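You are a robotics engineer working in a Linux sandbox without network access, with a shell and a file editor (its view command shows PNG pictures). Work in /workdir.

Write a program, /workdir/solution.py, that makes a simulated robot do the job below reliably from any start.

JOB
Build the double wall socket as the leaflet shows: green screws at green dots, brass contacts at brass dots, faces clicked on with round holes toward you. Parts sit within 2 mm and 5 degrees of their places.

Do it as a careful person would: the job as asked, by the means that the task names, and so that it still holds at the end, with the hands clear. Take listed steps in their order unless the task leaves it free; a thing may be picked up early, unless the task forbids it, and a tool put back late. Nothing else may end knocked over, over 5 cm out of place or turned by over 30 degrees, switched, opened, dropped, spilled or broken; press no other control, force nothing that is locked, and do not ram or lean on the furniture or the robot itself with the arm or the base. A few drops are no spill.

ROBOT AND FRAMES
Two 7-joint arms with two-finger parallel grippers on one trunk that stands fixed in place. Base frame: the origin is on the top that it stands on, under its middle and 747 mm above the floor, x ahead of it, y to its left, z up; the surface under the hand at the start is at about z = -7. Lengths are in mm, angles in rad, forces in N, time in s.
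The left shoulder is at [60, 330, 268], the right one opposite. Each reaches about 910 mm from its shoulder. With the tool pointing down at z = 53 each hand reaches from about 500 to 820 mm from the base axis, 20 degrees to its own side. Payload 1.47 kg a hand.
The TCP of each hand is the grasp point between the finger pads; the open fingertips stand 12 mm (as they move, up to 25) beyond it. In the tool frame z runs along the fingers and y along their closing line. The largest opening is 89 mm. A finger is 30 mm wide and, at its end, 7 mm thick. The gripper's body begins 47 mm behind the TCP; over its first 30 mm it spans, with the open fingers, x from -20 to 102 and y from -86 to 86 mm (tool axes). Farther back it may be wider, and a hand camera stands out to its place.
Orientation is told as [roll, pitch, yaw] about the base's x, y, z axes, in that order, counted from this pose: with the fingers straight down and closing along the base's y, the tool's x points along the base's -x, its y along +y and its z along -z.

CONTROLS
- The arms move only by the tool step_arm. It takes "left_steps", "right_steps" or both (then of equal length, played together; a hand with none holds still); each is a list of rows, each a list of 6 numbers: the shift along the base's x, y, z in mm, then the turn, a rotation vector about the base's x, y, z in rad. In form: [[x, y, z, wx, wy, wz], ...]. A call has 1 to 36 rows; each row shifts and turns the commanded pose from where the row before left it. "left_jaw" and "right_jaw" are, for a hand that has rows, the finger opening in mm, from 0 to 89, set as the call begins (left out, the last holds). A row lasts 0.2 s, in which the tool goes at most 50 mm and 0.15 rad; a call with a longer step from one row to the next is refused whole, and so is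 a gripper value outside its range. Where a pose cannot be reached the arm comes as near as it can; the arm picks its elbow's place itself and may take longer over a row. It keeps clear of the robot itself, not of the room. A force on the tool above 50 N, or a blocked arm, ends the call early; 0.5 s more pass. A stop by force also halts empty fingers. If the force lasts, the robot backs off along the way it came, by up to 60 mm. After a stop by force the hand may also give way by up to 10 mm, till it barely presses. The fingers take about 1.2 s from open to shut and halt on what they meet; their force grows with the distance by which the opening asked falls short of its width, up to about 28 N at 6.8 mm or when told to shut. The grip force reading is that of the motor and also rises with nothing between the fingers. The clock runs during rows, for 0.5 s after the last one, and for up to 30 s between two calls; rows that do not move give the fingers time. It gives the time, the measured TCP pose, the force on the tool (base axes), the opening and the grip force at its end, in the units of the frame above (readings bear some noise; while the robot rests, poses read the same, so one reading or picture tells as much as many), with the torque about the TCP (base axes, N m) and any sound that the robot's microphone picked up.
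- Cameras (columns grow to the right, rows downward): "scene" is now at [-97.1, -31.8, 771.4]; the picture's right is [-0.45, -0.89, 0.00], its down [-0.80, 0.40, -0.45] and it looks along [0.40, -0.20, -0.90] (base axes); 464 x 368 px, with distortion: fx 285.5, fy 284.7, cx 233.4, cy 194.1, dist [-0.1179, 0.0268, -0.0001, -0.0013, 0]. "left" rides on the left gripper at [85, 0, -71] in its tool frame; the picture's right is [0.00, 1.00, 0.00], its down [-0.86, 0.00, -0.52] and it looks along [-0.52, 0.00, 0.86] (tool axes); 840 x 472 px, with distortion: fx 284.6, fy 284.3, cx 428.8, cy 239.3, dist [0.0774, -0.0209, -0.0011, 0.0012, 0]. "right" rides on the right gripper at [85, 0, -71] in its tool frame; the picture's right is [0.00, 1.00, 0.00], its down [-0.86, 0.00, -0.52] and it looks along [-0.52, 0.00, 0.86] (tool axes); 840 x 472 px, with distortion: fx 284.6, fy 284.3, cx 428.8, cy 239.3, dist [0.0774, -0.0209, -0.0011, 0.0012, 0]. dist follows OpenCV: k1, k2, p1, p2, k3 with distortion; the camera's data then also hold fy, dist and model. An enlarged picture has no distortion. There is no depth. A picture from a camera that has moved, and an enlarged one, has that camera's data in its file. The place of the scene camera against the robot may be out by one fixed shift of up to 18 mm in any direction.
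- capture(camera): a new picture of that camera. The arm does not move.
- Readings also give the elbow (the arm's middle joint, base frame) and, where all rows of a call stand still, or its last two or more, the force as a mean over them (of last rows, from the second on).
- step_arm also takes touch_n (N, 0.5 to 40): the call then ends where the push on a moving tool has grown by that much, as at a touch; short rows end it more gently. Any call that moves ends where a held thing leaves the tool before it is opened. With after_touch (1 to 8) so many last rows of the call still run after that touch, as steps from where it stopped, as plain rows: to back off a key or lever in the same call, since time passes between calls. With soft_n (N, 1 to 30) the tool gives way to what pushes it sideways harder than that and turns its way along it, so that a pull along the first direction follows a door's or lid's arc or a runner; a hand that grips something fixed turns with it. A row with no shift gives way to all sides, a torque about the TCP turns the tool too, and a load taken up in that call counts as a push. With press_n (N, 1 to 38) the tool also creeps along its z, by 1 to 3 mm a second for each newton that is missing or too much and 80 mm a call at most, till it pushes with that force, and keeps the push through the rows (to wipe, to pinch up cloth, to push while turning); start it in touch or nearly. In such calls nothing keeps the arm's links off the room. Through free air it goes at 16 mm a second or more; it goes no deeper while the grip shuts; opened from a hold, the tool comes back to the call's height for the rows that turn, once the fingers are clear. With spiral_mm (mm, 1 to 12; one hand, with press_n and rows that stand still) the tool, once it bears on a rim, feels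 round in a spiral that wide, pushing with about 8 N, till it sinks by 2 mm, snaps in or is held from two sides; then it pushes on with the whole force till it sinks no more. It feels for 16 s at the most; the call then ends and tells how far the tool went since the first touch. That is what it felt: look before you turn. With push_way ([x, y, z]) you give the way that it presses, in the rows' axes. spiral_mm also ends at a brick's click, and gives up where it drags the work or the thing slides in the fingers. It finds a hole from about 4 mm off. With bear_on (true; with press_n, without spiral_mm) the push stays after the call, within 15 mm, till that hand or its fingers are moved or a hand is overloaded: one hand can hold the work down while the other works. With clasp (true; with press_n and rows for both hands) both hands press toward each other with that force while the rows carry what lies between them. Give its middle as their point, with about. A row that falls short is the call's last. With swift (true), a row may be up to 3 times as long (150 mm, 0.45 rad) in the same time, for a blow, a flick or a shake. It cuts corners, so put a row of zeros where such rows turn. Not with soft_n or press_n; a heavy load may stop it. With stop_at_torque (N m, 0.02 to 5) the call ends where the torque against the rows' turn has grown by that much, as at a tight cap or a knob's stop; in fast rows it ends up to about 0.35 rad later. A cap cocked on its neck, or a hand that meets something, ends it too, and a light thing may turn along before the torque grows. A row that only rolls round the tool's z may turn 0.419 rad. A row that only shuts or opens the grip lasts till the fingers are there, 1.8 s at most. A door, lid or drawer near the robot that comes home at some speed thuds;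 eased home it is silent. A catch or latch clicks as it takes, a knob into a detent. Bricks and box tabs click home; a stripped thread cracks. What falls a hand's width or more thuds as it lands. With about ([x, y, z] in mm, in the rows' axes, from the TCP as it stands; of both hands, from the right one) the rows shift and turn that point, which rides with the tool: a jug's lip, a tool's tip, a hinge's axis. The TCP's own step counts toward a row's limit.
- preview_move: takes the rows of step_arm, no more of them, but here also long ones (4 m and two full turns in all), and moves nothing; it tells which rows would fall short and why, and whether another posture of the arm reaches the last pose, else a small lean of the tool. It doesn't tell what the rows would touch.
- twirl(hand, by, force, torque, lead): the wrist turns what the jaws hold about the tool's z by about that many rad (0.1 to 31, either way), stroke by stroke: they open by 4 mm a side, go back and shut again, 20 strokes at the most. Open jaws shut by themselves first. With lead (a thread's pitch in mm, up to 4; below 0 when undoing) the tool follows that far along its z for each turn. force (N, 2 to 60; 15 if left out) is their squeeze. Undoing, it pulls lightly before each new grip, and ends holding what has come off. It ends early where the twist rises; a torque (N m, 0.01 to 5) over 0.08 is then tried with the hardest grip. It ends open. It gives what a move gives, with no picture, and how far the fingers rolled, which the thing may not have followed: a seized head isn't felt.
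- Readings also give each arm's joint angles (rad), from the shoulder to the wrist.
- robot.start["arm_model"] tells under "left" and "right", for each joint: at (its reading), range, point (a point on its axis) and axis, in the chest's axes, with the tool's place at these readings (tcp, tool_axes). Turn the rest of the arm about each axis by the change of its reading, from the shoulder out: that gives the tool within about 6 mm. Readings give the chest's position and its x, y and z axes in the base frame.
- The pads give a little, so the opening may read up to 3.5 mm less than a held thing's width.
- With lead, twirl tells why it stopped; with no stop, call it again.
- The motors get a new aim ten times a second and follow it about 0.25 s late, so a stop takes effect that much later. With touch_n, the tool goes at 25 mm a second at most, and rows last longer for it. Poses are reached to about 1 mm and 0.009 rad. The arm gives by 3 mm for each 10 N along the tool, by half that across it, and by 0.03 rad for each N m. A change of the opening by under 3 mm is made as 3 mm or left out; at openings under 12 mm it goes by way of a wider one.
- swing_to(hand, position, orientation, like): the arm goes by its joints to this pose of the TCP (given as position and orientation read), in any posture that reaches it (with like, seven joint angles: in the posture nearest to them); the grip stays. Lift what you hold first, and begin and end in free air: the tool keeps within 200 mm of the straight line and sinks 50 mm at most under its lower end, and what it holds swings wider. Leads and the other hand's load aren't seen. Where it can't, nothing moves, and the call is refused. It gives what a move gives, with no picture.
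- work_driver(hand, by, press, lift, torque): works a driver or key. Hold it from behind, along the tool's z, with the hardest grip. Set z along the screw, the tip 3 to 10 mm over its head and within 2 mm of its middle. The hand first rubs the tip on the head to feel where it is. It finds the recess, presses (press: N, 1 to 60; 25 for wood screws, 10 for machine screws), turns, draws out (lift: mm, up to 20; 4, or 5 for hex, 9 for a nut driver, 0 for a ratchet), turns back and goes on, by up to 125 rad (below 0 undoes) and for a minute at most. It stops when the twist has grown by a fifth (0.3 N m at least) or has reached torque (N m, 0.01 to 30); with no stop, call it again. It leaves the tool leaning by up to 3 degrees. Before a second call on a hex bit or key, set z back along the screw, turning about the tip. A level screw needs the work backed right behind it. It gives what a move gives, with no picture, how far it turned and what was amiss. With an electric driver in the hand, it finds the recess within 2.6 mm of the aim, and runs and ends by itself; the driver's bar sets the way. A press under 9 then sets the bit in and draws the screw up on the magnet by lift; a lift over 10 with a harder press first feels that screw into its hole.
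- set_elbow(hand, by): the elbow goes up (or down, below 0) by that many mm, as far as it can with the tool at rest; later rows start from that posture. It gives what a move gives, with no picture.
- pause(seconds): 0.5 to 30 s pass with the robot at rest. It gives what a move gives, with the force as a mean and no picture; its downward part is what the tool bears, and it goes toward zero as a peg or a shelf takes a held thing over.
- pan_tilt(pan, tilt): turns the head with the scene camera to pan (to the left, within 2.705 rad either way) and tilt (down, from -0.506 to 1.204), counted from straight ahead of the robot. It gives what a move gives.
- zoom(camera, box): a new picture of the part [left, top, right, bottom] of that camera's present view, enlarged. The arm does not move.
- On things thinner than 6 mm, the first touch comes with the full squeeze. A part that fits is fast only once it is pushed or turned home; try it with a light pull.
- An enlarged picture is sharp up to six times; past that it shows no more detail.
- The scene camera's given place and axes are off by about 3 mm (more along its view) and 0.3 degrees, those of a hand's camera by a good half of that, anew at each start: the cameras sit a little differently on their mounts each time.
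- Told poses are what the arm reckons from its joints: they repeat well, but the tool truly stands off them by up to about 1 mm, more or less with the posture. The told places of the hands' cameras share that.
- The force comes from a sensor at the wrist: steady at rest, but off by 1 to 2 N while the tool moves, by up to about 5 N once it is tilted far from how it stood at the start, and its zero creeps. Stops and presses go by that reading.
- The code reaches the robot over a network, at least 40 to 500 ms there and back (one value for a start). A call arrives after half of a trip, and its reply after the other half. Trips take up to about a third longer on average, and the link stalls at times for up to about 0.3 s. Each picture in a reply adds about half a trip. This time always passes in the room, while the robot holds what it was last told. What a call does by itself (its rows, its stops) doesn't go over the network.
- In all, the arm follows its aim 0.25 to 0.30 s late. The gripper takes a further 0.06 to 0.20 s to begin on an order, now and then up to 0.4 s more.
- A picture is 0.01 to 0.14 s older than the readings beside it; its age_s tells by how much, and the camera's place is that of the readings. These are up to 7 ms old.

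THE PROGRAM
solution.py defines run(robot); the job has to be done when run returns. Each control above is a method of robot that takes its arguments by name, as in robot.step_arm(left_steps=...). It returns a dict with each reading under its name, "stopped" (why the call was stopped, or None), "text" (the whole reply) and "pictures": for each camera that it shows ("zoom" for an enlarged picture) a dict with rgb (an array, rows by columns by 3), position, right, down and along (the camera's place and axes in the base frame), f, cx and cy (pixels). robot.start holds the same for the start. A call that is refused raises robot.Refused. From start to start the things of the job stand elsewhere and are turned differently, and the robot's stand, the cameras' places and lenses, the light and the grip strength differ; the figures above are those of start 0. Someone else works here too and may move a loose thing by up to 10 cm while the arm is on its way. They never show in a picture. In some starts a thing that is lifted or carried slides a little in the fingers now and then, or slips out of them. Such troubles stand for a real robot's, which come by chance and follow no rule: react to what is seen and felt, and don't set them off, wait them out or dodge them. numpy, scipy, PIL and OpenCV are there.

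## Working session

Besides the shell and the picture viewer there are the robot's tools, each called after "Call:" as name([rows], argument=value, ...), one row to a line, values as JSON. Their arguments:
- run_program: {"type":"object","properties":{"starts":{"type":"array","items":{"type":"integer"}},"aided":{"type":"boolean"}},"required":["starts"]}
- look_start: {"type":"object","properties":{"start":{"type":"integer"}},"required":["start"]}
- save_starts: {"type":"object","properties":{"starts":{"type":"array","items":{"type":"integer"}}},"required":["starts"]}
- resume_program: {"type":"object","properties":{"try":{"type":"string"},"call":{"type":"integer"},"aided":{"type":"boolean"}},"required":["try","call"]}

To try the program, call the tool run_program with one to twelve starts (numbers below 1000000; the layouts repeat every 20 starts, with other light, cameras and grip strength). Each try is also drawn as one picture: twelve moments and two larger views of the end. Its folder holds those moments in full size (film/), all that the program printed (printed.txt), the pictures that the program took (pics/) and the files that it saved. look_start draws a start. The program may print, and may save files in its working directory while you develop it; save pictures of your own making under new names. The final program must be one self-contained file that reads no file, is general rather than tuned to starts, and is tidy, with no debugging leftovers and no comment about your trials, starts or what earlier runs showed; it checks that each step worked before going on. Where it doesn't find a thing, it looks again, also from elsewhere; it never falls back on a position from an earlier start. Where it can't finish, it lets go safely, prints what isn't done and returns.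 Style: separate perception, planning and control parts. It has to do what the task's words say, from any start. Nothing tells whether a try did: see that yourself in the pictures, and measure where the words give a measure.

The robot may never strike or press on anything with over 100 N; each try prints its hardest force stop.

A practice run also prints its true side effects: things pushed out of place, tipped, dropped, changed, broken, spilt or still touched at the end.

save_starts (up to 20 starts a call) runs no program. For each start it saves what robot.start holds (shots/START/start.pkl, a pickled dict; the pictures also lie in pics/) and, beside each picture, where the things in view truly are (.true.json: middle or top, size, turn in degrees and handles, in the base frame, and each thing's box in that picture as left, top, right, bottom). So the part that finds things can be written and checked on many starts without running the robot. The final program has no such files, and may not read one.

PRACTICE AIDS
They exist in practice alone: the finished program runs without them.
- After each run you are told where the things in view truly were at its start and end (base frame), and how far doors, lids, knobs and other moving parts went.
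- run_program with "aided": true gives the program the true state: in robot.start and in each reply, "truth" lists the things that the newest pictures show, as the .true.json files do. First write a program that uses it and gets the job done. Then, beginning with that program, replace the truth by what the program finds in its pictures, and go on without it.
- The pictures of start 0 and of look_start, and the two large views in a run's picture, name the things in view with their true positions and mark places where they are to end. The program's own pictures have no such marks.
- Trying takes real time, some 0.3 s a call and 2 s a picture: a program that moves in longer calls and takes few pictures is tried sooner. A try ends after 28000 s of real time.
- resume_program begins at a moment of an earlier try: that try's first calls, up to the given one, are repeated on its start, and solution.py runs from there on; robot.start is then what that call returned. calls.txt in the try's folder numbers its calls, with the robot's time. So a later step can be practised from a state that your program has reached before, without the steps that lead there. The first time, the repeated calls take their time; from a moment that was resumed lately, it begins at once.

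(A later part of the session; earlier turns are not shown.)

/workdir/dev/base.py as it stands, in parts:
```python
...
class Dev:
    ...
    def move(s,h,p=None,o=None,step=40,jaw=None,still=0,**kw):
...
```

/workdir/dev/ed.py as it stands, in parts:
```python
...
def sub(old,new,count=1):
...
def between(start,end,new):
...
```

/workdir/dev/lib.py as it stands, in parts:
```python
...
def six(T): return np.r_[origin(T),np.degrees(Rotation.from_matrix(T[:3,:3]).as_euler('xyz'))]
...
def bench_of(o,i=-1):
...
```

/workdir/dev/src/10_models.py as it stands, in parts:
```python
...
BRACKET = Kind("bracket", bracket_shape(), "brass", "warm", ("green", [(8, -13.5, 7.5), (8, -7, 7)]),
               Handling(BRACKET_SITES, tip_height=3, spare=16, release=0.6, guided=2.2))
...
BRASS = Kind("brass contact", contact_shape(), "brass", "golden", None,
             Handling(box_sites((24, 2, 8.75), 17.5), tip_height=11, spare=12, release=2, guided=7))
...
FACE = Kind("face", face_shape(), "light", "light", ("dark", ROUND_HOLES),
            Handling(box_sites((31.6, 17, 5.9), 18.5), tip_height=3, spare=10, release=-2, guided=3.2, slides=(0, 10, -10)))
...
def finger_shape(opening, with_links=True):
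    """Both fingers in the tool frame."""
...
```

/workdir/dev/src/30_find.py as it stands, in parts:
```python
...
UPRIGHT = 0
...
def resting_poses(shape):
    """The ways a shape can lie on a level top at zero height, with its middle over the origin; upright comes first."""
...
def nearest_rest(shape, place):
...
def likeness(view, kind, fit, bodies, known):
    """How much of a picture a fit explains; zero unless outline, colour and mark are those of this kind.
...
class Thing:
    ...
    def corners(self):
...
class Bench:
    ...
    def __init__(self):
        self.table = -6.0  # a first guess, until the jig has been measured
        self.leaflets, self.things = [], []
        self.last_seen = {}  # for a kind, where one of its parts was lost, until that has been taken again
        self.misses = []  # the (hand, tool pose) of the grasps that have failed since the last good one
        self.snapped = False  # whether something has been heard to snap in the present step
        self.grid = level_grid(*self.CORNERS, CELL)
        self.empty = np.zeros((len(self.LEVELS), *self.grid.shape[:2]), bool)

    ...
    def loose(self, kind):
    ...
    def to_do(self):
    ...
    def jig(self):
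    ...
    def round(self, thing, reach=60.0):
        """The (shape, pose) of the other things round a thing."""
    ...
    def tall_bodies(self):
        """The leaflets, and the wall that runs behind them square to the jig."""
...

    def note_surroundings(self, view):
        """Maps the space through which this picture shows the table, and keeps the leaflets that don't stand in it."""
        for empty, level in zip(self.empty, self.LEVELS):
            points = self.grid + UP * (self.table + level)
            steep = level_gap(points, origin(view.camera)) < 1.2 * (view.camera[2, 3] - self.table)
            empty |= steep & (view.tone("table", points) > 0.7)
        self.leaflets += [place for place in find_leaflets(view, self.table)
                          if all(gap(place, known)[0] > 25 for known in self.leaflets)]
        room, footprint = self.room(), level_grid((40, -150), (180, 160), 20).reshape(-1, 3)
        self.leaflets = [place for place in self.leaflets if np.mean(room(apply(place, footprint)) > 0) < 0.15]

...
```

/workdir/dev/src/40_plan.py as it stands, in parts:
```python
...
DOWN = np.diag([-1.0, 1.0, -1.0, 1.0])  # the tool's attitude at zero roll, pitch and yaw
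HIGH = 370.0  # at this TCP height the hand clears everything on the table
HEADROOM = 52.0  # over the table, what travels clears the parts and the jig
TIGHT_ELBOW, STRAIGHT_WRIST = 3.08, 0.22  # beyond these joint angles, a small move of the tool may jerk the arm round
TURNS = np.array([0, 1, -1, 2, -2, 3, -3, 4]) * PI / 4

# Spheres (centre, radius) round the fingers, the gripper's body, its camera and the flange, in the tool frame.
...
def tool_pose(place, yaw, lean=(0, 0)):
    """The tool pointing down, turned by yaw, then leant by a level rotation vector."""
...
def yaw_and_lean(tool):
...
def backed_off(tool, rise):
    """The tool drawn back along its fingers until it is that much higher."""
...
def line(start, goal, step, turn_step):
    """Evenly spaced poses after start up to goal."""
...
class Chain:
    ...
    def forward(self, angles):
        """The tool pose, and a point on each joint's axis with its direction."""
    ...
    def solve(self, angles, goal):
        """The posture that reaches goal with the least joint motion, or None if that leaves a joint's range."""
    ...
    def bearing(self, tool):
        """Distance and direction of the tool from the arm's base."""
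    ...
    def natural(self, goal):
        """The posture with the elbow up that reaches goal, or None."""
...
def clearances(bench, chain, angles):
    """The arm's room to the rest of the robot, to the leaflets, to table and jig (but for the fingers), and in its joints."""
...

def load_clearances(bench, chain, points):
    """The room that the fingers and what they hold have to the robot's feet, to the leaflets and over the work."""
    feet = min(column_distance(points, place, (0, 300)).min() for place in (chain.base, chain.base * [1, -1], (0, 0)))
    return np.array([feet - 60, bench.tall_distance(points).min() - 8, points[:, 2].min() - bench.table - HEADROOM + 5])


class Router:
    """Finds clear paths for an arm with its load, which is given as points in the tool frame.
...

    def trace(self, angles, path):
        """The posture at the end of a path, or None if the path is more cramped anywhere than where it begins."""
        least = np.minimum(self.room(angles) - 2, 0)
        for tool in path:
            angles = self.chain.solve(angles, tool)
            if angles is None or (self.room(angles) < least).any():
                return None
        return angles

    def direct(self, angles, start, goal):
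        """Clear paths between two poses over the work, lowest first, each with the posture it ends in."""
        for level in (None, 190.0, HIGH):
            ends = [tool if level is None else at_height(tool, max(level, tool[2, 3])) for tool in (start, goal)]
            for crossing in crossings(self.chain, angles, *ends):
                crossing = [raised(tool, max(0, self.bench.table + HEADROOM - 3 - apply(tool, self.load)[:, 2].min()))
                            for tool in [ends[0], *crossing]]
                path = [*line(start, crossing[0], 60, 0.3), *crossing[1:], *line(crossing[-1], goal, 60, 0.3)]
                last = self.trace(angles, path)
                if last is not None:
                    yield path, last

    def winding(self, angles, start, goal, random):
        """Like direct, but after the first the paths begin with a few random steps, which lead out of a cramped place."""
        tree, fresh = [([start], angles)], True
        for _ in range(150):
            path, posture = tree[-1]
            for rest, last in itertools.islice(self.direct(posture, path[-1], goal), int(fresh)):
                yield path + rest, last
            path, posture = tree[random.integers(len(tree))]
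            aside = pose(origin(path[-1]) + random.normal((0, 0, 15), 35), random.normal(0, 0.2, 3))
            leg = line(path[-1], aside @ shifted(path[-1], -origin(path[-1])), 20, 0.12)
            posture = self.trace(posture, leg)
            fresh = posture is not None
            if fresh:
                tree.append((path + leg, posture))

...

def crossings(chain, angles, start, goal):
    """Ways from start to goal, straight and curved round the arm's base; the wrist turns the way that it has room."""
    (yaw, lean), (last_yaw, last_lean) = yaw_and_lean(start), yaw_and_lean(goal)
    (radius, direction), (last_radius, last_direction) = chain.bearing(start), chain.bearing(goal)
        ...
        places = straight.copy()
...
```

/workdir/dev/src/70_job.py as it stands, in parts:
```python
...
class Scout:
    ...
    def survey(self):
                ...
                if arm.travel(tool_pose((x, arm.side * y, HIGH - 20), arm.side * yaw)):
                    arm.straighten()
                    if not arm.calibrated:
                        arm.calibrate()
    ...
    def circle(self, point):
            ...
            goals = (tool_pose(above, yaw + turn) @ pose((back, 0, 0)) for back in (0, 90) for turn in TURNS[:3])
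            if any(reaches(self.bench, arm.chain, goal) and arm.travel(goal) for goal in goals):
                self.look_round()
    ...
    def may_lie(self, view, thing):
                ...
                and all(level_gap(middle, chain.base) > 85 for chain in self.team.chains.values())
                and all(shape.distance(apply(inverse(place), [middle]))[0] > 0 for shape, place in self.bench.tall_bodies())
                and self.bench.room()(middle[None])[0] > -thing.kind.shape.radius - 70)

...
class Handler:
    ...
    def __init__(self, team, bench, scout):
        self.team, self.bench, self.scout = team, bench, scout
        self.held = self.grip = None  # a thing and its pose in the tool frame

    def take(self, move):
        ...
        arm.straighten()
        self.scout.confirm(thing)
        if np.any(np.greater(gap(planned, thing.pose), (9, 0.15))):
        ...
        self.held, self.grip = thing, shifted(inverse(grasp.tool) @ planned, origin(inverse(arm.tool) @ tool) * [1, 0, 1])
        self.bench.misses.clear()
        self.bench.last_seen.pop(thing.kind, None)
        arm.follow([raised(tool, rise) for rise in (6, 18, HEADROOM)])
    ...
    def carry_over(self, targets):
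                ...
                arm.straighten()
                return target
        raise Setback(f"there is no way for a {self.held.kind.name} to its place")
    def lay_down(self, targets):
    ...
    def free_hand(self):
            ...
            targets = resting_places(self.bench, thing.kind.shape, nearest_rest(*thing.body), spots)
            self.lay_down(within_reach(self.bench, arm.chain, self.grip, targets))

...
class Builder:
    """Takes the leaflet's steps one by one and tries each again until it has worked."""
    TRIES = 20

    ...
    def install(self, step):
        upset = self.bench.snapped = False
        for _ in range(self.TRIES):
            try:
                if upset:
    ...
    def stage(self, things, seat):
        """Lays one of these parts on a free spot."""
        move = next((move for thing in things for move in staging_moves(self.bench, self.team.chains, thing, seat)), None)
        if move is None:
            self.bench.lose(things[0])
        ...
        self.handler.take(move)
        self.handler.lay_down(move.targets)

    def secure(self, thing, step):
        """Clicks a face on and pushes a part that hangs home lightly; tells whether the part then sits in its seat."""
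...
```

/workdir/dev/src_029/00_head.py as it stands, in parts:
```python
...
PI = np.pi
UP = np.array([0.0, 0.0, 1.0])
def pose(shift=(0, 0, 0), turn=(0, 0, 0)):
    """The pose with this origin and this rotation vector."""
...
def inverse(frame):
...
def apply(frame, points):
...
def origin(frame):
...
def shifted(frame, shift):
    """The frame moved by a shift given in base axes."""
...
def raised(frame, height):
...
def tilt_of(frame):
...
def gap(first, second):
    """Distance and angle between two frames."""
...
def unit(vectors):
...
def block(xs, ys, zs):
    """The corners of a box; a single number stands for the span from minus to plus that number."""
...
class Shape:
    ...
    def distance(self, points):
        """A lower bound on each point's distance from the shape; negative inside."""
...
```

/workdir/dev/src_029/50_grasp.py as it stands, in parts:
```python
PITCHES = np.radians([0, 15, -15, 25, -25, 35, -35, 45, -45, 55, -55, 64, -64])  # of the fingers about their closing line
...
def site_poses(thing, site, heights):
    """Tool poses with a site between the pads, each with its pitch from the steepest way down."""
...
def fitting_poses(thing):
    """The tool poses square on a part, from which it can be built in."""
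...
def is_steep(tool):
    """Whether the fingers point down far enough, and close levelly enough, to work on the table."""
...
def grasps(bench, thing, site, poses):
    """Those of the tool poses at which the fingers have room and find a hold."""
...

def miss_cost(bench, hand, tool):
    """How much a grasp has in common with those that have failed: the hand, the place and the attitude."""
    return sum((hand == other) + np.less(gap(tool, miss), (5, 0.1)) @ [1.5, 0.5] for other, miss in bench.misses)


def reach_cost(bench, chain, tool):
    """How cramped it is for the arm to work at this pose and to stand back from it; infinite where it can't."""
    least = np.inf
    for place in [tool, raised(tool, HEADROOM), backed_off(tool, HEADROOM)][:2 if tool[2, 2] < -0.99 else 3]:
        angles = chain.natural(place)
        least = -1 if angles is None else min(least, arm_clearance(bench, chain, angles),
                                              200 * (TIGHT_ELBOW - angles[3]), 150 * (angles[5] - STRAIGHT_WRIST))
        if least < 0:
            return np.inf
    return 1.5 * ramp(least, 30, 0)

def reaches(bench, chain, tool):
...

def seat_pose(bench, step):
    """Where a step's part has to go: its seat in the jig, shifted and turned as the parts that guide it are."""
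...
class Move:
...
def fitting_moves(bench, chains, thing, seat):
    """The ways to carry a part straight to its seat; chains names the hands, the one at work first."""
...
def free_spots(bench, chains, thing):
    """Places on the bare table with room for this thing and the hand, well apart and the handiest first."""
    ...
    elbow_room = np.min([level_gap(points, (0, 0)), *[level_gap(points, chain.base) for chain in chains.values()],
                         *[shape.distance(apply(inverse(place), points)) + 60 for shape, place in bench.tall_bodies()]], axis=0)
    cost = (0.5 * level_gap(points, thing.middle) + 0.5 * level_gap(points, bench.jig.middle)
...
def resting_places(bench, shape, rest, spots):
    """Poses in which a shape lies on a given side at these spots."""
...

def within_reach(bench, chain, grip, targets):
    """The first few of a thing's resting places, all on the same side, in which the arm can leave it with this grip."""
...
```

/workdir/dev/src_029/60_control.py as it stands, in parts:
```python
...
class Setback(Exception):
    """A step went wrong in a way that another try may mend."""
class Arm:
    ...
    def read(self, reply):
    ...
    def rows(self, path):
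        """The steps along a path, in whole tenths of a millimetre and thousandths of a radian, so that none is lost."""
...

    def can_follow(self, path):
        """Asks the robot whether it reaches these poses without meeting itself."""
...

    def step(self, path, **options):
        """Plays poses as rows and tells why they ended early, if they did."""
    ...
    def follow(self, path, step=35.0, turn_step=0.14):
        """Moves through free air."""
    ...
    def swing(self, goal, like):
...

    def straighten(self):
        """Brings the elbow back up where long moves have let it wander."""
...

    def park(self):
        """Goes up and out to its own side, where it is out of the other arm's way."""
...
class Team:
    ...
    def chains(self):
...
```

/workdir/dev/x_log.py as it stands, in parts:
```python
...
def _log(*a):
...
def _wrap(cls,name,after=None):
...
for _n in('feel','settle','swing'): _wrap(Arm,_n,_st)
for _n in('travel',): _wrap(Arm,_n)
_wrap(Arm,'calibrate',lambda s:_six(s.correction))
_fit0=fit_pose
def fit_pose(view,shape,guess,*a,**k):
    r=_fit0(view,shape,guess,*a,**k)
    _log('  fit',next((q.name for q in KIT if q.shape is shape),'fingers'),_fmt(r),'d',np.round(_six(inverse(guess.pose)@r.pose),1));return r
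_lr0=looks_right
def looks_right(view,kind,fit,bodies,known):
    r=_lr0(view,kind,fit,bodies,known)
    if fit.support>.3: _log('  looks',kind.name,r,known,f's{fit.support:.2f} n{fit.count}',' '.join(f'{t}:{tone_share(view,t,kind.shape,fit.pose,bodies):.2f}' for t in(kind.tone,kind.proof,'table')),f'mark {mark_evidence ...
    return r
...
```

```bash
cd /workdir/dev; cat > e.py <<'EOF'
from ed import *
sub('''TURNS = np.array([0, 1, -1, 2, -2, 3, -3, 4]) * PI / 4
''','''LEEWAY = np.array([15, 0, 0, 0])  # how far the clearances may fall below zero: the robot is modelled on the large side
TURNS = np.array([0, 1, -1, 2, -2, 3, -3, 4]) * PI / 4
RANDOM = np.random.default_rng(0)
''')
sub('''    def note_surroundings(self, view):''','''    def tall_distance(self, points):
        """Each point's distance from the leaflets and the wall."""
        distances = [shape.distance(apply(inverse(place), points)) for shape, place in self.tall_bodies()]
        return np.min([np.full(len(points), 1000.0), *distances], axis=0)

    def note_surroundings(self, view):''')
sub('''                and all(shape.distance(apply(inverse(place), [middle]))[0] > 0 for shape, place in self.bench.tall_bodies())
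''','''                and self.bench.tall_distance([middle])[0] > 0
''')
sub('''                         *[shape.distance(apply(inverse(place), points)) + 60 for shape, place in bench.tall_bodies()]], axis=0)''',
'''                         bench.tall_distance(points) + 60], axis=0)''')
between('''    def trace(self, angles, path):''','''    def direct(self''','''    def can_swing(self, angles, last):
        """Whether the arm has room to go from one posture to another with all joints turning evenly."""
        rooms = [self.room(posture) for posture in np.linspace(angles, last, 3 + int(np.abs(last - angles).max() / 0.2))]
        return (np.min(rooms, axis=0) >= np.minimum(np.minimum(rooms[0], rooms[-1]) - 2, 0)).all()

    def trace(self, angles, path):
        """The posture at the end of a path, or None if the path is more cramped anywhere than where it begins."""
        least = np.minimum(self.room(angles) - 2, 0)
        for tool in path:
            angles = self.chain.solve(angles, tool)
            if angles is None or (self.room(angles) < least).any():
                return None
        return angles

''')
between('''    def winding(self''','''def crossings''','''    def winding(self, angles, start, goal):
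        """Like direct, but after the first the paths begin with a few random steps, which lead out of a cramped place."""
        tree, fresh = [([start], angles)], True
        for _ in range(150):
            path, posture = tree[-1]
            for rest, last in itertools.islice(self.direct(posture, path[-1], goal), int(fresh)):
                yield path + rest, last
            path, posture = tree[RANDOM.integers(len(tree))]
            aside = pose(origin(path[-1]) + RANDOM.normal((0, 0, 15), 35), RANDOM.normal(0, 0.2, 3))
            leg = line(path[-1], aside @ shifted(path[-1], -origin(path[-1])), 20, 0.12)
            posture = self.trace(posture, leg)
            fresh = posture is not None
            if fresh:
                tree.append((path + leg, posture))

    def approaches(self, goal):
        """Paths that lead from an open place in front of the arm to goal and end with the elbow up.

        Each comes with the posture in which it has to begin.
        """
        angles, base = self.chain.natural(goal), self.chain.base
        for share in (0.4, 1.0, 0.4) if np.isfinite(posture_cost(self.bench, self.chain, angles)) else ():
            halt = (base[0] + 290, share * base[1], 200)
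            yaw = self.chain.bearing(pose(halt))[1] + PI + 0.8 * self.chain.sense * angles[6]
            for path, posture in itertools.islice(self.winding(angles, goal, tool_pose(halt, yaw)), 1):
                yield path[::-1], posture


''')
sub('''def load_clearances(''','''def posture_cost(bench, chain, angles):
    """How cramped a posture is; infinite if there is none or the arm has no room for it."""
    if angles is None:
        return np.inf
    room = clearances(bench, chain, angles)
    return np.interp(room.min(), (-LEEWAY[0], 0, 30), (5, CRAMPED, 0)) if (room > -LEEWAY).all() else np.inf


def load_clearances(''')
sub('''LEEWAY = np''','''CRAMPED = 1.5  # the cost of a posture with no room to spare
LEEWAY = np''')
between('''def miss_cost''','''def seat_pose''','''def miss_cost(bench, hand, tool):
    """How much a grasp has in common with those that have failed: the hand, the place and the attitude."""
    return sum((hand == other) + np.less(gap(tool, miss), (5, 0.1)) @ [3, 1.5] for other, miss in bench.misses)


def reach_cost(bench, chain, tool):
    """How cramped it is for the arm to work at this pose and to stand back from it; infinite where it can't."""
    cost = 0.0
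    for place in [tool, raised(tool, HEADROOM), backed_off(tool, HEADROOM)][:2 if tool[2, 2] < -0.99 else 3]:
        if np.isfinite(cost):
            cost = max(cost, posture_cost(bench, chain, chain.natural(place)))
    return cost


''')
between('''def within_reach''',None,'''def within_reach(bench, chain, grip, width, targets):
    """The first few of a thing's resting places, all on the same side, in which the arm can leave it with this grip."""
    for tool in [target @ inverse(grip) for target in targets[:1]]:
        if apply(tool, finger_shape(width, False).corners)[:, 2].min() < bench.table - 1 or not is_steep(tool):
            return []
    costs = [reach_cost(bench, chain, target @ inverse(grip)) for target in targets]
    return [targets[index] for index in np.argsort(costs + 0.04 * np.arange(len(costs))) if costs[index] < CRAMPED][:8]


def onward_cost(bench, chains, thing, seat):
    """What it takes to build in a part that lies so or, if it lies on its side, to lean a hand over it to right it."""
    if nearest_rest(*thing.body) == UPRIGHT:
        return min((move.cost for move in fitting_moves(bench, chains, thing, seat)), default=np.inf)
    top = thing.pose[:3, 2]
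    lean = unit(np.cross(UP, top))[:2] * PITCHES.max()
    tool = tool_pose(thing.middle, np.arctan2(top[1], top[0]), lean) @ pose((10, 0, -32))
    return min(max(reach_cost(bench, chain, shifted(tool, error)) for error in block(15, 15, [0]))
               for chain in chains.values())


def staging_moves(bench, chains, thing, seat):
    """The ways to lay a part handily on a free spot, best first: with an easy grasp, and as near upright as can be."""
    shape, sites = thing.kind.shape, thing.kind.handling.sites
    spots = free_spots(bench, chains, thing)

    @lru_cache(maxsize=None)
    def handy_places(rest):
        places = resting_places(bench, shape, rest, spots)
        costs = [onward_cost(bench, chains, Thing(thing.kind, place), seat) for place in places]
        return [places[index] for index in np.argsort(costs + 0.02 * np.arange(len(costs))) if costs[index] < CRAMPED]

    heights = (0.8, 5, 10) if thing.corners[:, 2].max() > bench.table + 8 else (0.8,)
    choices = [*grasps(bench, thing, sites[0], fitting_poses(thing))]
    for site in sites:
        if abs(thing.pose[2, site.axis]) < 0.7:
            choices += grasps(bench, thing, site, site_poses(thing, site, heights))
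    plans = []
    for grasp, (rank, hand) in itertools.product(choices, enumerate(chains)):
        cost = grasp.cost + 0.1 * rank + miss_cost(bench, hand, grasp.tool) + reach_cost(bench, chains[hand], grasp.tool)
        if np.isfinite(cost):
            plans += [(cost + 4 * (1 - lying[2, 2]), hand, grasp, rest) for rest, lying in enumerate(resting_poses(shape))]
    for cost, hand, grasp, rest in sorted(plans, key=lambda plan: plan[0]):
        targets = within_reach(bench, chains[hand], inverse(grasp.tool) @ thing.pose, grasp.width, handy_places(rest))
        if targets:
            yield Move(hand, thing, grasp, targets, cost)

''')
between('''    def straighten(self):''','''    def park(self):''','''    def bend(self, router, like):
        """Swings into another posture at the same pose, unless it is about in it or there is no room."""
        if like is not None and np.abs(like - self.angles).max() > 0.25 and router.can_swing(self.angles, like):
            with suppress(self.robot.Refused):
                self.swing(self.aim, like)

    def take_route(self, routes, step, then=()):
        """Follows the first of a few routes that the robot approves, with the poses to follow then; tells if it did."""
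        for path, _ in itertools.islice(routes, 8):
            if "short" not in self.preview([*path, *then]):
                self.parked = False
                self.follow(path, step)
                return True
        return False

    def travel(self, goal, load=None, then=()):
        """Goes over the work to goal if that, and the poses to follow then, can be reached; tells whether it got there."""
        tips = finger_shape(self.opening, False).corners
        step, load = (46.0, tips) if load is None else (25.0, np.vstack([tips, load]))
        router, like = Router(self.bench, self.chain, load), self.chain.natural(goal)
        routes = (route for route in router.direct(self.angles, self.aim, goal)
                  if like is None or np.abs(route[1] - like)[:6].max() < 1.2)
        if self.take_route(routes, step, then):
            self.bend(router, like)
            return True
        if any("no clear posture" in self.preview([tool]) for tool in (goal, *then)):
            return False
        for path, posture in router.approaches(goal):
            if self.take_route(router.winding(self.angles, self.aim, path[0]), step):
                self.bend(router, posture)
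                if self.take_route([(path, like)], step, then):
                    return True
        return False

''')
between('''    def can_follow''','''    def step(self''','''    def preview(self, path):
        """What the robot says of these poses; it names those that it would fall short of."""
        path = path[::-1][::1 + len(path) // 36][::-1]
        try:
            return self.robot.preview_move(**self.rows(path)[0])["text"]
        except self.robot.Refused:
            return "would fall short"

''')
sub('''            if any(reaches(self.bench, arm.chain, goal) and arm.travel(goal) for goal in goals):''',
'''            if any(reach_cost(self.bench, arm.chain, goal) < CRAMPED and arm.travel(goal) for goal in goals):''')
sub('''                    arm.straighten()
                    if not''','''                    if not''')
sub('''        arm.straighten()
        self.scout.confirm''','''        self.scout.confirm''')
sub('''                arm.straighten()
                return target''','''                return target''')
sub('''        self.held = self.grip = None  # a thing and its pose in the tool frame
''','''        self.held = self.grip = self.source = None  # a thing, its pose in the tool frame and where it was taken
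''')
sub('''        self.bench.misses.clear()
''','''        self.source = thing.pose
        self.bench.misses.clear()
''')
sub('''            self.lay_down(within_reach(self.bench, arm.chain, self.grip, targets))''',
'''            self.lay_down([*within_reach(self.bench, arm.chain, self.grip, arm.opening, targets), self.source])''')
EOF
python3 e.py
python3 - <<'EOF'
s=open('/workdir/dev/x_log.py').read()
s=s.replace("_lr0=looks_right\ndef looks_right(","_lr0=likeness\ndef likeness(").replace("kind.name,r,known","kind.name,round(r,1),known").replace("for _n in('travel',): _wrap(Arm,_n)","for _n in('travel',): _wrap(Arm,_n)\n_ap0=Router.approaches\ndef _ap(self,goal):\n    for p,q in _ap0(self,goal):\n        _log('APPROACH',len(p),q);yield p,q\nRouter.approaches=_ap")
open('/workdir/dev/x_log.py','w').write(s)
EOF
grep -n "reaches(\|arm_clearance\|straighten\|can_follow\|OPTIMISM" src/*; for r in 80 83 88 94 96; do echo == $r; cat /workdir/runs/029_start$r/printed.txt | cut -c1-110| uniq -c | tail -8; done
```

```text
== 80
      1 Setback: stopped in row 8 (left hand): the held thing left the tool; the commanded pose is now the measured on
      1 Setback: stopped in row 22 (right hand): the held thing left the tool; the commanded pose is now the measured 
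      3 Setback: a brass contact lies otherwise than planned for.
      8 Setback: the left hand finds no way to a brass contact.
      1 Stopped: a brass contact could not be built in. Not built in: brass contact, tinned contact, tinned contact, f
      1 calls 377 views 117 real 747 cpu 112
== 83
      2 Setback: the right hand finds no way to a bracket.
      1 Setback: the fingers have missed a face.
      3 Setback: the right hand finds no way to a face.
      1 Setback: the right arm falls short of a pose.
     10 Setback: the right hand finds no way to a face.
      1 Stopped: a face could not be built in. Not built in: face, wall plate.
      1 calls 415 views 86 real 728 cpu 95
== 88
      1 Setback: stopped in row 1 (right hand): the held thing left the tool; the commanded pose is now the measured o
     12 Setback: there is no way for a bracket to its place.
      1 Stopped: a bracket could not be built in. Not built in: bracket, back, back, brass contact, brass contact, tin
      1 calls 202 views 67 real 330 cpu 37
== 94
      1 Setback: stopped in row 13 (left hand): the held thing left the tool; the commanded pose is now the measured o
      1 Setback: the fingers don't get down round a brass contact.
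      1 Setback: stopped in row 16 (right hand): the held thing left the tool; the commanded pose is now the measured 
      2 Setback: stopped in row 4 (left hand): the held thing left the tool; the commanded pose is now the measured on
      1 Setback: stopped in row 6 (left hand): the held thing left the tool; the commanded pose is now the measured on
     14 Setback: there is no way to take a face.
      1 Stopped: a face could not be built in. Not built in: face, wall plate.
      1 calls 607 views 162 real 1083 cpu 121
== 96
      1 Setback: the fingers have missed a back.
      1 Setback: the back isn't seen in the fingers.
      1 Setback: stopped in row 2 (left hand): the force on the tool passed its limit at 50 N (the readings are from a
      1 Setback: the fingers have missed a tinned contact.
      1 Setback: there is no way to take a tinned contact.
     13 Setback: the right arm finds no way to its side.
      1 Stopped: a face could not be built in. Not built in: face, wall plate.
      1 calls 457 views 173 real 865 cpu 131
```

```bash
cd /workdir/dev; cat x_probe2.py | head -40; cut -c1-260 /workdir/runs/030_start96/printed.txt | head -30; cut -c1-260 /workdir/runs/031_start17/printed.txt | head -12
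```

```text
def run(robot):
    np.set_printoptions(precision=2,suppress=True,linewidth=200)
    b=Builder(robot);b.team.rise();arm=b.team.use('right');c=arm.chain
    t=[0]
    def sw(T,q=None,tag=''):
        q=c.natural(T) if q is None else q
        if q is None: print(tag,'none');return
        q0=arm.angles;P=np.array([origin(c.forward(a)[0]) for a in np.linspace(q0,q,30)])
        sag=min(P[0,2],P[-1,2])-P[:,2].min();dev=np.linalg.norm(np.cross(P-P[0],unit(P[-1]-P[0])),axis=1).max()
        cl=min(arm_clearance(b.bench,c,a) for a in np.linspace(q0,q,30))
        t0=robot.pause(seconds=.5)['time_s']
        try:
            r=robot.swing_to(hand='right',position=origin(T).tolist(),orientation=Rotation.from_matrix((T@DOWN)[:3,:3]).as_euler('xyz').tolist(),like=q.tolist());arm.read(r)
            print(tag,f"dq max {np.abs(q-q0).max():.2f} len {np.linalg.norm(np.diff(P,axis=0),axis=1).sum():.0f} sag {sag:.0f} dev {dev:.0f} cl {cl:.0f} end {arm_clearance(b.bench,c,q):.0f} t {r['time_s']-t0:.1f} err {np.abs(arm.angles-q).max():.3f}",r['stopped'],[l for l in r['text'].split('\n') if not l.startswith(('left','right_','chest','head','time','right joints'))], arm.angles if np.abs(arm.angles-q).max()>.05 else '')
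        except robot.Refused as e: print(tag,f'sag {sag:.0f} dev {dev:.0f} cl {cl:.0f} end {arm_clearance(b.bench,c,q):.0f} REFUSED',e)
    P=lambda x,y,z,yaw=0,p=0: tool_pose((x,y,z),yaw)@pose(turn=(0,p,0))
    sw(P(300,-330,250,PI),tag='a');sw(P(300,-300,250,PI),tag='b');sw(P(300,-200,250,PI),tag='c');sw(P(300,100,250,PI),tag='d')
    sw(P(300,100,250,PI+2),tag='e');sw(P(200,-650,250,PI/2),tag='f');sw(P(200,200,250,-PI/2),tag='g');sw(P(0,-750,250,PI/2),tag='dev')
    sw(P(300,-300,250,PI));sw(P(200,100,200,-PI/2));sw(P(-200,50,200,-PI/2),tag='mast');sw(P(200,100,200,-PI/2),tag='back')
    for y in (200,240,260,280,300): sw(P(190,y,160,-PI/2+1.8),tag=f'other{y}');sw(P(250,100,200,-PI/2+1))
[289.0, -27.7, 50.4] [-0.2, -0.2, 2.8] 8.1 [0.836, 0.178, 0.164, 2.409, -0.061, 0.564, -2.032]
[289.0, -27.6, 50.4] [-0.1, -0.3, 3.0] None [0.836, 0.178, 0.164, 2.409, -0.061, 0.564, -2.032]
[289.0, -27.5, 50.4] [0.3, -0.4, 1.0] None [0.836, 0.178, 0.164, 2.409, -0.061, 0.564, -2.032]
[289.0, -27.6, 50.4] [0.2, 0.0, 0.6] None [0.836, 0.178, 0.164, 2.409, -0.061, 0.564, -2.032]
[289.0, -27.5, 51.6] [-0.1, -0.1, 0.2] None [0.834, 0.175, 0.164, 2.409, -0.059, 0.567, -2.032]
[288.6, -27.2, 53.1] [0.2, -0.6, 0.4] None [0.834, 0.169, 0.164, 2.409, -0.058, 0.571, -2.033]
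[288.8, -27.4, 54.0] [0.1, -0.7, 0.4] None [0.834, 0.168, 0.166, 2.409, -0.058, 0.574, -2.033]
[288.6, -27.2, 54.9] [0.1, -0.5, 0.5] None [0.834, 0.164, 0.166, 2.409, -0.056, 0.576, -2.033]
[288.6, -27.2, 57.1] [0.1, -0.3, 0.4] None [0.833, 0.159, 0.168, 2.409, -0.054, 0.581, -2.035]
[288.8, -27.3, 59.2] [0.1, 0.0, 0.2] None [0.833, 0.154, 0.168, 2.407, -0.052, 0.588, -2.037]
[288.7, -27.4, 61.3] [0.0, -0.1, 0.0] None [0.831, 0.148, 0.169, 2.405, -0.051, 0.593, -2.039]
a dq max 2.56 len 198 sag 0 dev 12 cl 90 end 90 t 3.8 err 0.011 None [] 
b dq max 0.12 len 30 sag 0 dev 0 cl 91 end 91 t 1.1 err 0.005 None [] 
c dq max 0.38 len 101 sag 0 dev 5 cl 91 end 103 t 1.3 err 0.018 None [] 
d dq max 0.78 len 311 sag 0 dev 37 cl 103 end 148 t 2.7 err 0.072 None [] [ 0.99  0.06  0.07  1.91 -0.01  1.18  1.06]
e dq max 2.00 len 1 sag 0 dev 0 cl 115 end 115 t 4.0 err 0.161 None [] [ 0.91  0.06  0.16  1.9  -0.01  1.18 -0.93]
f dq max 2.07 len 947 sag 0 dev 240 cl 115 end 134 t 3.3 err 0.007 None [] 
g sag 0 dev 312 cl 2 end 2 REFUSED it found no way there; nothing moved
dev dq max 0.55 len 227 sag 0 dev 17 cl 134 end 155 t 1.5 err 0.049 None [] 
 dq max 1.79 len 636 sag 0 dev 142 cl 91 end 91 t 3.0 err 0.005 None [] 
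 dq max 1.14 len 450 sag 0 dev 74 cl 53 end 53 t 2.2 err 0.096 None [] [ 1.16 -0.02  0.1   2.15 -0.    1.02 -0.31]
mast sag 0 dev 47 cl -35 end 71 REFUSED it found no way there; nothing moved
back dq max 0.10 len 1 sag 0 dev 0 cl 52 end 53 t 1.1 err 0.097 None [] [ 1.16 -0.02  0.09  2.15  0.01  1.01 -0.32]
```

```bash
cd /workdir/dev; for r in 80 83 88 94 96; do echo == $r; tail -3 /workdir/runs/029_start$r/calls.txt | cut -c1-200; done; cat x_drop.py | head -60
```

```text
== 80
375 790.3 s step_arm
376 792.8 s step_arm
377 795.3 s step_arm
== 83
413 739.7 s step_arm
414 739.8 s preview_move
415 742.5 s step_arm
== 88
200 332.3 s step_arm
201 333.6 s step_arm
202 336.2 s step_arm
== 94
605 1159.8 s step_arm
606 1160.0 s preview_move
607 1167.4 s step_arm
== 96
455 849.0 s step_arm
456 851.4 s step_arm
457 853.8 s step_arm
# data harness: drops every part somewhere on its way and takes pictures of it
def _drop(robot):
    b=Builder(robot);b.team.rise();b.scout.survey();bench=b.bench
    rng=np.random.default_rng(int(abs(robot.start['left_position'][0]*10+robot.start['pictures']['scene']['position'][0]*100)))
    try: b.clear_plate()
    except Setback: b.handler.free_hand()
    data=[];done=[]
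    for step in [STEPS[i] for i in (4,0,6,2,8,1,5,7,10)]:
        try:
            seat=bench.jig.pose@pose(step.seat)
            moves=[m for t in bench.loose(step.kind) for m in fitting_moves(bench,b.team.chains,t,seat)]
            if not moves: continue
            m=min(moves,key=lambda m:m.cost);b.handler.take(m);arm=b.team.arm
            tool=seat@inverse(b.handler.grip);tool=raised(tool,bench.table+HEADROOM-apply(seat,step.kind.shape.corners)[:,2].min())
            P=line(arm.aim,tool,3,.03);k=int(len(P)*rng.uniform(.1,1));g=P[k]@pose(turn=(rng.normal()*.12,rng.normal()*.2,0))
            if not arm.travel(g,apply(b.handler.grip,step.kind.shape.corners)): pass
            arm.step([shifted(arm.aim,unit(origin(tool)-origin(P[0]))*12)],**{arm.hand+'_jaw':float(arm.opening+14)})
        except Setback as e: print(e)
        arm=b.team.arm
        if not b.handler.held: b.handler.withdraw();continue
        th=b.handler.held;th.pose=arm.tool@b.handler.grip;b.handler.held=None;bench.things.remove(th);point=th.middle
        arm.wait();b.handler.withdraw();arm.open_wide()
        above=np.r_[point[:2],bench.table+170];idx=[]
        for yaw in yaw_and_lean(arm.aim)[0]+np.array([0,2.1]):
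            goals=(tool_pose(above,yaw+turn)@pose((back,0,0)) for back in (0,90) for turn in TURNS[:3])
            if any(reaches(bench,arm.chain,goal) and arm.travel(goal) for goal in goals):
                idx.append(len(_views));arm.view()
                arm.close_up(np.r_[point[:2],bench.table+10][None],75)
                tr=min(_S['truth'],key=lambda t:level_gap(t['centre'],point)+1000*(step.kind.name.split()[-1] not in t['name'] or 'zinc' in t['name'])+500*any(level_gap(t['centre'],q)<4 for q in done+[x.middle for x in bench.things]))
                mid=np.array(tr['centre'],float)
                arm.close_up(mid[None],step.kind.shape.radius+8)
        if idx: data.append(dict(kind=step.kind.name,point=point,idx=idx,held=th.pose,truth=tr));done.append(mid)
        pickle.dump(data,open('drops.pkl','wb'))
_run0=_drop
```

```bash
cd /workdir/dev; cat > e.py <<'EOF'
from ed import *
sub('''        if any("no clear posture" in self.preview([tool]) for tool in (goal, *then)):
            return False
''','')
sub('''                if self.take_route([(path, like)], step, then):
                    return True
''','''                if self.take_route([(path, like)], step, then):
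                    return True
                if any("no clear posture" in self.preview([tool]) for tool in (goal, *then)):
                    break
''')
sub("TRIES = 20","TRIES = 30")
EOF
python3 e.py
cat > fake.py <<'EOF'
from lib import *
class FakeArm(Arm):
    def __init__(s,bench,hand,tool=None,angles=None):
        s.bench,s.hand,s.chain=bench,hand,CH[hand];s.side=1 if hand=='left' else -1;s.opening=40.;s.parked=False;s.log=''
        class R: Refused=KeyError
        s.robot=R
        if tool is None and angles is None: tool=tool_pose((s.chain.base[0]+60,s.chain.base[1]+s.side*380,HIGH),-s.side*PI/2)
        s.angles=s.chain.natural(tool) if angles is None else angles;s.tool=s.aim=s.chain.forward(s.angles)[0]
    def preview(s,path):
        a,T=s.angles,s.aim
        if len(path)==1: return ''
        for g in path:
            for p in line(T,g,40,.15):
                a=s.chain.solve(a,p)
                if a is None or clearances(s.bench,s.chain,a)[0]<-17: s.log+='x';return 'short'
            T=g
        return ''
    def follow(s,path,step=35,turn_step=.14):
        for g in path:
            for p in line(s.aim,g,step,turn_step):
                a=s.chain.solve(s.angles,p)
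                if a is None: raise Setback('short')
                s.angles=a
            s.tool=s.aim=g
        s.log+=f'f{len(path)}'
    def swing(s,goal,like): s.log+=f's{np.abs(like-s.angles).max():.1f}';s.angles=like
def play(b,t,seat,arms=None,verbose=True):
    arms=arms or {h:FakeArm(b,h) for h in CH};out='';t0=time.time();b.misses=[]
    for _ in range(8):
        ms=list(fitting_moves(b,CH,t,seat))
        for m in ms: m.cost+=miss_cost(b,m.hand,m.grasp.tool)
        m=min(ms,key=lambda m:m.cost,default=None);fit=m is not None and m.cost<=5
        if not fit: m=next(staging_moves(b,CH,t,seat),None)
        if m is None: return out+f' NONE {time.time()-t0:.0f}s'
        a=arms[m.hand];a.log='';a.opening=m.grasp.opening;g=m.grasp.tool;b.misses.append((m.hand,g))
        out+=f" | {m.hand[0]} w{m.grasp.width:.0f} p{np.degrees(tilt_of(g@DOWN)):.0f} c{m.cost:.1f} t{np.degrees(tilt_of(m.targets[0])):.0f}"
        if not a.travel(backed_off(g,HEADROOM),then=[g,raised(g,HEADROOM)]): out+=' NOWAY '+a.log;continue
        b.misses=[];a.follow([g,raised(g,HEADROOM)]);grip=inverse(g)@t.pose;a.opening=m.grasp.width;C=t.kind.shape.corners;a.log+='/'
        for T in m.targets:
            tool=T@inverse(grip)
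            if a.travel(raised(tool,b.table+HEADROOM-apply(T,C)[:,2].min()),apply(grip,C),[tool]): break
        else: return out+' NOCARRY '+a.log
        a.follow([tool]);t.pose=T
        try: a.follow([backed_off(tool,b.table+HEADROOM+55-tool[2,3])])
        except Setback: a.log+='W!'
        a.log+='/'
        try: a.park()
        except Setback: return out+' NOPARK '+a.log
        out+=' '+a.log*verbose
        if fit: return out+f' fit {time.time()-t0:.0f}s'
    return out+' LOOP'
if __name__=='__main__':
    for run,kind in (('029_start80',BRASS),('029_start83',FACE),('029_start88',BRACKET),('029_start94',FACE),('029_start96',FACE)):
        o=load(run);i=max(i for i,d in enumerate(o) if any(n==kind.name and s is None and p[2,3]<d['table']+40 for n,p,s in d['things']))
        b=bench_of(o,i)
        for t in b.loose(kind):
            seat=b.jig.pose@pose(next(s for s in b.to_do() if s.kind is kind).seat)
            print(run,six(t.pose).round(0),play(b,t,seat),flush=True)
EOF
export OMP_NUM_THREADS=1 OPENBLAS_NUM_THREADS=1; time python3 fake.py
```

```text
029_start80 [323. -65.  -7.  90.  -0. 125.]  | l w18 p0 c2.6 t90 f22f2/f5f1f1/f21s0.4 | l w48 p64 c1.9 t0 f20f2/f17s0.7f1f1/f20s1.1 | l w4 p0 c-1.7 t0 f21s0.7f2/f8f1f1/f25s1.1 fit 6s
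029_start83 [ 100. -461.   -8.   -0.   -0. -156.]  | r w63 p25 c0.5 t0 f12f2/f13s0.7f1f1/f17s0.7 | r w34 p0 c-1.5 t0 f17s0.8f2/f12s0.6f1f1/f9s1.4f19 fit 6s
029_start83 [254.  15.  21.  -0.   0.  12.]  | l w34 p0 c-1.1 t0 f20s0.9f2/f4f1f1/f20s0.9 fit 0s
029_start88 [250. 190.  16. 180.  -0. 173.]  | r w67 p25 c3.7 t90 NOCARRY f19s1.4f13f2/
029_start94 [ 101. -247.   -5.   -0.   -0.  -41.]  | l w63 p55 c2.4 t0 f24f2/f11f1f1/f18s0.6 | l w34 p0 c-1.7 t0 f19s1.1f2/f8f1f1/f23s1.1 fit 6s
029_start96 [ 117. -229.  -12.    0.    0.  107.]  | l w63 p25 c0.8 t0 f25f2/f8f1f1/f27s1.1 | l w34 p0 c-2.1 t0 f19s1.5f15f2/f11s0.4f1f1/f21s0.8 fit 6s
real	1m6.844s
user	1m4.619s
sys	0m0.846s
```

```bash
cd /workdir/dev; cat > t.py <<'EOF'
from fake import *
kind=BRACKET
o=load('029_start88');i=max(i for i,d in enumerate(o) if any(n==kind.name and s is None and p[2,3]<d['table']+40 for n,p,s in d['things']))
b=bench_of(o,i);t=b.loose(kind)[0];seat=b.jig.pose@pose(next(s for s in b.to_do() if s.kind is kind).seat)
print([six(r).round(0) for r in resting_poses(kind.shape)],free_spots(b,CH,t),b.jig.middle)
for m in itertools.islice(staging_moves(b,CH,t,seat),6):
    print(m.hand,m.grasp.width,round(m.cost,2),six(m.grasp.tool@DOWN).round(0),six(m.targets[0]).round(0))
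m=next(staging_moves(b,CH,t,seat))
grip=inverse(m.grasp.tool)@t.pose;C=kind.shape.corners;c=CH[m.hand]
R=Router(b,c,np.vstack([finger_shape(m.grasp.width,False).corners,apply(grip,C)]))
print(R.room(c.natural(raised(m.grasp.tool,HEADROOM))))
for T in m.targets[:3]:
    tool=T@inverse(grip);g=raised(tool,b.table+HEADROOM-apply(T,C)[:,2].min());print(six(g@DOWN).round(0),R.room(c.natural(g)),c.natural(g))
EOF
python3 t.py
```

```text
[array([0., 0., 0., 0., 0., 0.]), array([ 1.,  8.,  9., 55., -8., -4.]), array([ 0., 10., 17., 90.,  0.,  0.]), array([ -0.,   0.,  20., 180.,   0., 180.]), array([  0.,  -9.,   5., -61.,   0.,   0.])] [array([250.  , 190.  ,  -5.28]), array([320.  , 170.  ,  -5.28]), array([290.  , 300.  ,  -5.28]), array([230.  , 260.  ,  -5.28]), array([ 410.  , -350.  ,   -5.28]), array([ 80.  , 160.  ,  -5.28])] [278.47  19.58  12.85]
right 66.8 3.75 [251. 199.  19.  -0. -25. -97.] [ 70. 161.  11.  90.   0.  83.]
right 66.8 3.76 [251. 199.  23.  -0. -25. -97.] [ 70. 161.  11.  90.   0.  83.]
right 66.8 3.89 [251. 199.  28.  -0. -25. -97.] [ 70. 161.  11.  90.   0.  83.]
right 66.8 3.94 [252. 204.  19.  -0. -25. -97.] [ 70. 161.  11.  90.   0.  83.]
right 66.8 3.97 [252. 204.  23.  -0. -25. -97.] [ 70. 161.  11.  90.   0.  83.]
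right 66.8 4.32 [252. 204.  28.  -0. -25. -97.] [ 70. 161.  11.  90.   0.  83.]
[ 54.97 207.41  60.   208.64 121.93 188.74   5.32]
[ 66. 162.  72.  -0.  65. 173.] [ 14.97 362.01  52.8   86.22  59.12 356.14   4.95] [ 2.02  0.73 -0.08  1.73 -0.87  1.49  2.54]
```

```bash
cd /workdir/dev; cat >> t.py <<'EOF'
t0=time.time()
for p,q in R.approaches(g): print('approach',len(p),q,six(p[0]@DOWN).round(0),time.time()-t0, R.can_swing(c.natural(p[0]),q))
a=FakeArm(b,'right',raised(m.grasp.tool,HEADROOM));a.opening=m.grasp.width
print(a.angles,a.travel(g,apply(grip,C),[tool]),a.log,a.angles)
EOF
python3 t.py | tail -5
```

```text
right 66.8 3.97 [252. 204.  23.  -0. -25. -97.] [ 70. 161.  11.  90.   0.  83.]
right 66.8 4.32 [252. 204.  28.  -0. -25. -97.] [ 70. 161.  11.  90.   0.  83.]
[ 54.97 207.41  60.   208.64 121.93 188.74   5.32]
[ 66. 162.  72.  -0.  65. 173.] [ 14.97 362.01  52.8   86.22  59.12 356.14   4.95] [ 2.02  0.73 -0.08  1.73 -0.87  1.49  2.54]
[ 1.26  0.86 -0.01  1.2  -0.07  1.51 -0.17] False  [ 1.26  0.86 -0.01  1.2  -0.07  1.51 -0.17]
```

```bash
cd /workdir/dev; cat >> t.py <<'EOF'
def trace(self,angles,path):
    least=np.minimum(self.room(angles)-2,0)
    for k,tool in enumerate(path):
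        a0=angles;angles=self.chain.solve(angles,tool)
        if angles is None: print('ik',k,len(path),a0);return None
        if (self.room(angles)<least).any(): print(k,len(path),self.room(angles).round(0),angles);return None
    return angles
Router.trace=trace
ang=c.natural(g);halt=(350,-132,200);yaw=c.bearing(pose(halt))[1]+PI+.8*c.sense*ang[6]
print(len(list(R.direct(ang,g,tool_pose(halt,yaw)))),c.sense,yaw_and_lean(g))
EOF
python3 t.py | tail -13
```

```text
1 13 [-11. 339.  65.  66.  49. 335.   9.] [ 1.98  0.56 -0.09  1.94 -0.87  1.36  2.65]
1 13 [-22. 329.  65.  70.  68. 325.   9.] [ 1.95  0.57 -0.1   1.91 -0.89  1.34  2.62]
1 13 [-21. 333.  65.  78.  53. 329.   9.] [ 1.94  0.63 -0.11  1.81 -0.88  1.35  2.58]
1 13 [-16. 325.  65.  63.  46. 321.   9.] [ 1.96  0.51 -0.1   2.01 -0.89  1.33  2.66]
1 14 [ -3. 419. 171. 115.  59. 413. 123.] [ 2.04  0.51 -0.08  1.74 -0.88  1.64  2.38]
1 14 [ -3. 419. 171. 115.  59. 413. 123.] [ 2.04  0.51 -0.08  1.74 -0.88  1.64  2.38]
1 14 [ -3. 419. 171. 115.  59. 413. 123.] [ 2.04  0.51 -0.08  1.74 -0.88  1.64  2.38]
1 14 [ -3. 419. 171. 115.  59. 413. 123.] [ 2.04  0.51 -0.08  1.74 -0.88  1.64  2.38]
1 19 [ -4. 420. 172. 115.  59. 414. 124.] [ 2.04  0.51 -0.08  1.74 -0.88  1.64  2.38]
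1 19 [ -4. 420. 172. 115.  59. 414. 124.] [ 2.04  0.51 -0.08  1.74 -0.88  1.64  2.38]
1 19 [ -4. 420. 172. 115.  59. 414. 124.] [ 2.04  0.51 -0.08  1.74 -0.88  1.64  2.38]
1 19 [ -4. 420. 172. 115.  59. 414. 124.] [ 2.04  0.51 -0.08  1.74 -0.88  1.64  2.38]
0 -1.0 (np.float64(3.021087894334365), array([-0.14, -1.12]))
```

```bash
cd /workdir/dev; cat > e.py <<'EOF'
from ed import *
between('''def within_reach''','''def onward_cost''','''def within_reach(bench, chain, grip, width, targets):
    """The best few of a thing's resting places, all on the same side, in which the arm can leave it with this grip.

    Each comes after its cost.
    """
    for tool in [target @ inverse(grip) for target in targets[:1]]:
        if apply(tool, finger_shape(width, False).corners)[:, 2].min() < bench.table - 1 or not is_steep(tool):
            return []
    return cheapest(targets, [reach_cost(bench, chain, target @ inverse(grip)) for target in targets])[:8]


def cheapest(places, costs):
    """Those places that aren't cramped, each after its cost and the cheapest first; earlier ones are favoured."""
    return sorted(((cost + 0.03 * rank, place) for rank, (cost, place) in enumerate(zip(costs, places)) if cost < CRAMPED),
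                  key=lambda item: item[0])


''')
between('''def staging_moves''',None,'''def all_grasps(bench, thing):
    """The grasps on all sites of a thing, however it lies."""
    sites = thing.kind.handling.sites
    heights = (0.8, 5, 10) if thing.corners[:, 2].max() > bench.table + 8 else (0.8,)
    yield from grasps(bench, thing, sites[0], fitting_poses(thing))
    for site in sites:
        if abs(thing.pose[2, site.axis]) < 0.7:
            yield from grasps(bench, thing, site, site_poses(thing, site, heights))


def staging_move(bench, chains, thing, seat):
    """The best way, if any, to lay a part handily on a free spot: easy to do, and as near upright as can be."""
    shape, spots = thing.kind.shape, free_spots(bench, chains, thing)

    @lru_cache(maxsize=None)
    def handy_places(rest):
        places = resting_places(bench, shape, rest, spots)
        costs = [onward_cost(bench, chains, Thing(thing.kind, place), seat) for place in places]
        return [place for _, place in cheapest(places, costs)]

    plans, best = [], None
    for grasp, (rank, hand) in itertools.product(all_grasps(bench, thing), enumerate(chains)):
        cost = grasp.cost + 0.1 * rank + miss_cost(bench, hand, grasp.tool) + reach_cost(bench, chains[hand], grasp.tool)
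        plans += [(cost + 4 * (1 - lying[2, 2]), hand, grasp, rest) for rest, lying in enumerate(resting_poses(shape))]
    for cost, hand, grasp, rest in sorted(plans, key=lambda plan: plan[0]):
        if cost + 0.5 >= (best.cost if best else np.inf):
            break
        ends = within_reach(bench, chains[hand], inverse(grasp.tool) @ thing.pose, grasp.width, handy_places(rest))
        cost += ends[0][0] + 1 / len(ends) if ends else np.inf
        if cost < (best.cost if best else np.inf):
            best = Move(hand, thing, grasp, [place for _, place in ends], cost)
    return best

''')
sub('''        move = next((move for thing in things for move in staging_moves(self.bench, self.team.chains, thing, seat)), None)
''','''        move = next(filter(None, (staging_move(self.bench, self.team.chains, thing, seat) for thing in things)), None)
''')
sub('''        self.handler.lay_down(move.targets)
''','''        self.handler.lay_down(move.targets)
        self.bench.misses.clear()
''')
sub('''        self.source = thing.pose
        self.bench.misses.clear()
''','''        self.source = thing.pose
''')
sub('''        upset = self.bench.snapped = False
''','''        upset = self.bench.snapped = False
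        self.bench.misses.clear()
''')
sub('''of the grasps that have failed since the last good one''','''of the grasps that have lately led to nothing''')
sub('''            self.lay_down([*within_reach(self.bench, arm.chain, self.grip, arm.opening, targets), self.source])''',
'''            ends = within_reach(self.bench, arm.chain, self.grip, arm.opening, targets)
            self.lay_down([*[place for _, place in ends], self.source])''')
sub('''            path, posture = tree[RANDOM.integers(len(tree))]
            aside = pose(origin(path[-1]) + RANDOM.normal((0, 0, 15), 35), RANDOM.normal(0, 0.2, 3))
''','''            path, posture = tree[RANDOM.integers(len(tree), size=2).max()]
            shift, turn = RANDOM.normal([(0, 0, 15), (0, 0, 0)], [[35], [0.2]]) * RANDOM.uniform(0.4, 1.3)
            aside = pose(origin(path[-1]) + shift, turn)
''')
sub("for _ in range(150):","for _ in range(250):")
EOF
python3 e.py; sed -i 's/m=next(staging_moves(b,CH,t,seat),None)/m=staging_move(b,CH,t,seat)/' fake.py
export OMP_NUM_THREADS=1 OPENBLAS_NUM_THREADS=1; time python3 fake.py
```

```text
029_start80 [323. -65.  -7.  90.  -0. 125.]  | l w18 p0 c2.9 t90 f22f2/f5f1f1/f21s0.4 | l w18 p0 c2.4 t90 f21f2/f4f1f1/f21s0.3 | l w18 p0 c2.4 t90 f21f2/f4f1f1/f21s0.3 | l w18 p0 c2.4 t90 f21f2/f4f1f1/f21s0.3 | l w18 p0 c2.4 t90 f21f2/f4f1f1/f21s0.3 | l w18 p0 c2.4 t90 f21f2/f4f1f1/f21s0.3 | l w18 p0 c2.4 t90 f21f2/f4f1f1/f21s0.3 | l w18 p0 c2.4 t90 f21f2/f4f1f1/f21s0.3 LOOP
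029_start83 [ 100. -461.   -8.   -0.   -0. -156.]  | r w63 p25 c1.7 t0 f12f2/f13s0.7f1f1/f17s0.7 | r w34 p0 c-1.5 t0 f17s0.8f2/f12s0.6f1f1/f9s1.4f19 fit 7s
029_start83 [254.  15.  21.  -0.   0.  12.]  | l w34 p0 c-1.1 t0 f20s0.9f2/f4f1f1/f20s0.9 fit 0s
029_start88 [250. 190.  16. 180.  -0. 173.]  | r w67 p25 c6.4 t90 NOCARRY f19s1.4f13f2/
029_start94 [ 101. -247.   -5.   -0.   -0.  -41.]  | l w63 p55 c3.7 t0 f24f2/f11f1f1/f18s0.6 | l w34 p0 c-1.7 t0 f19s1.1f2/f8f1f1/f23s1.1 fit 6s
029_start96 [ 117. -229.  -12.    0.    0.  107.]  | l w63 p35 c1.6 t0 f25f2/f7f1f1/f24 | l w34 p0 c-1.6 t0 f24f2/f12f9f1f1/f21s0.7 fit 6s
real	1m43.818s
user	1m41.842s
sys	0m0.930s
```

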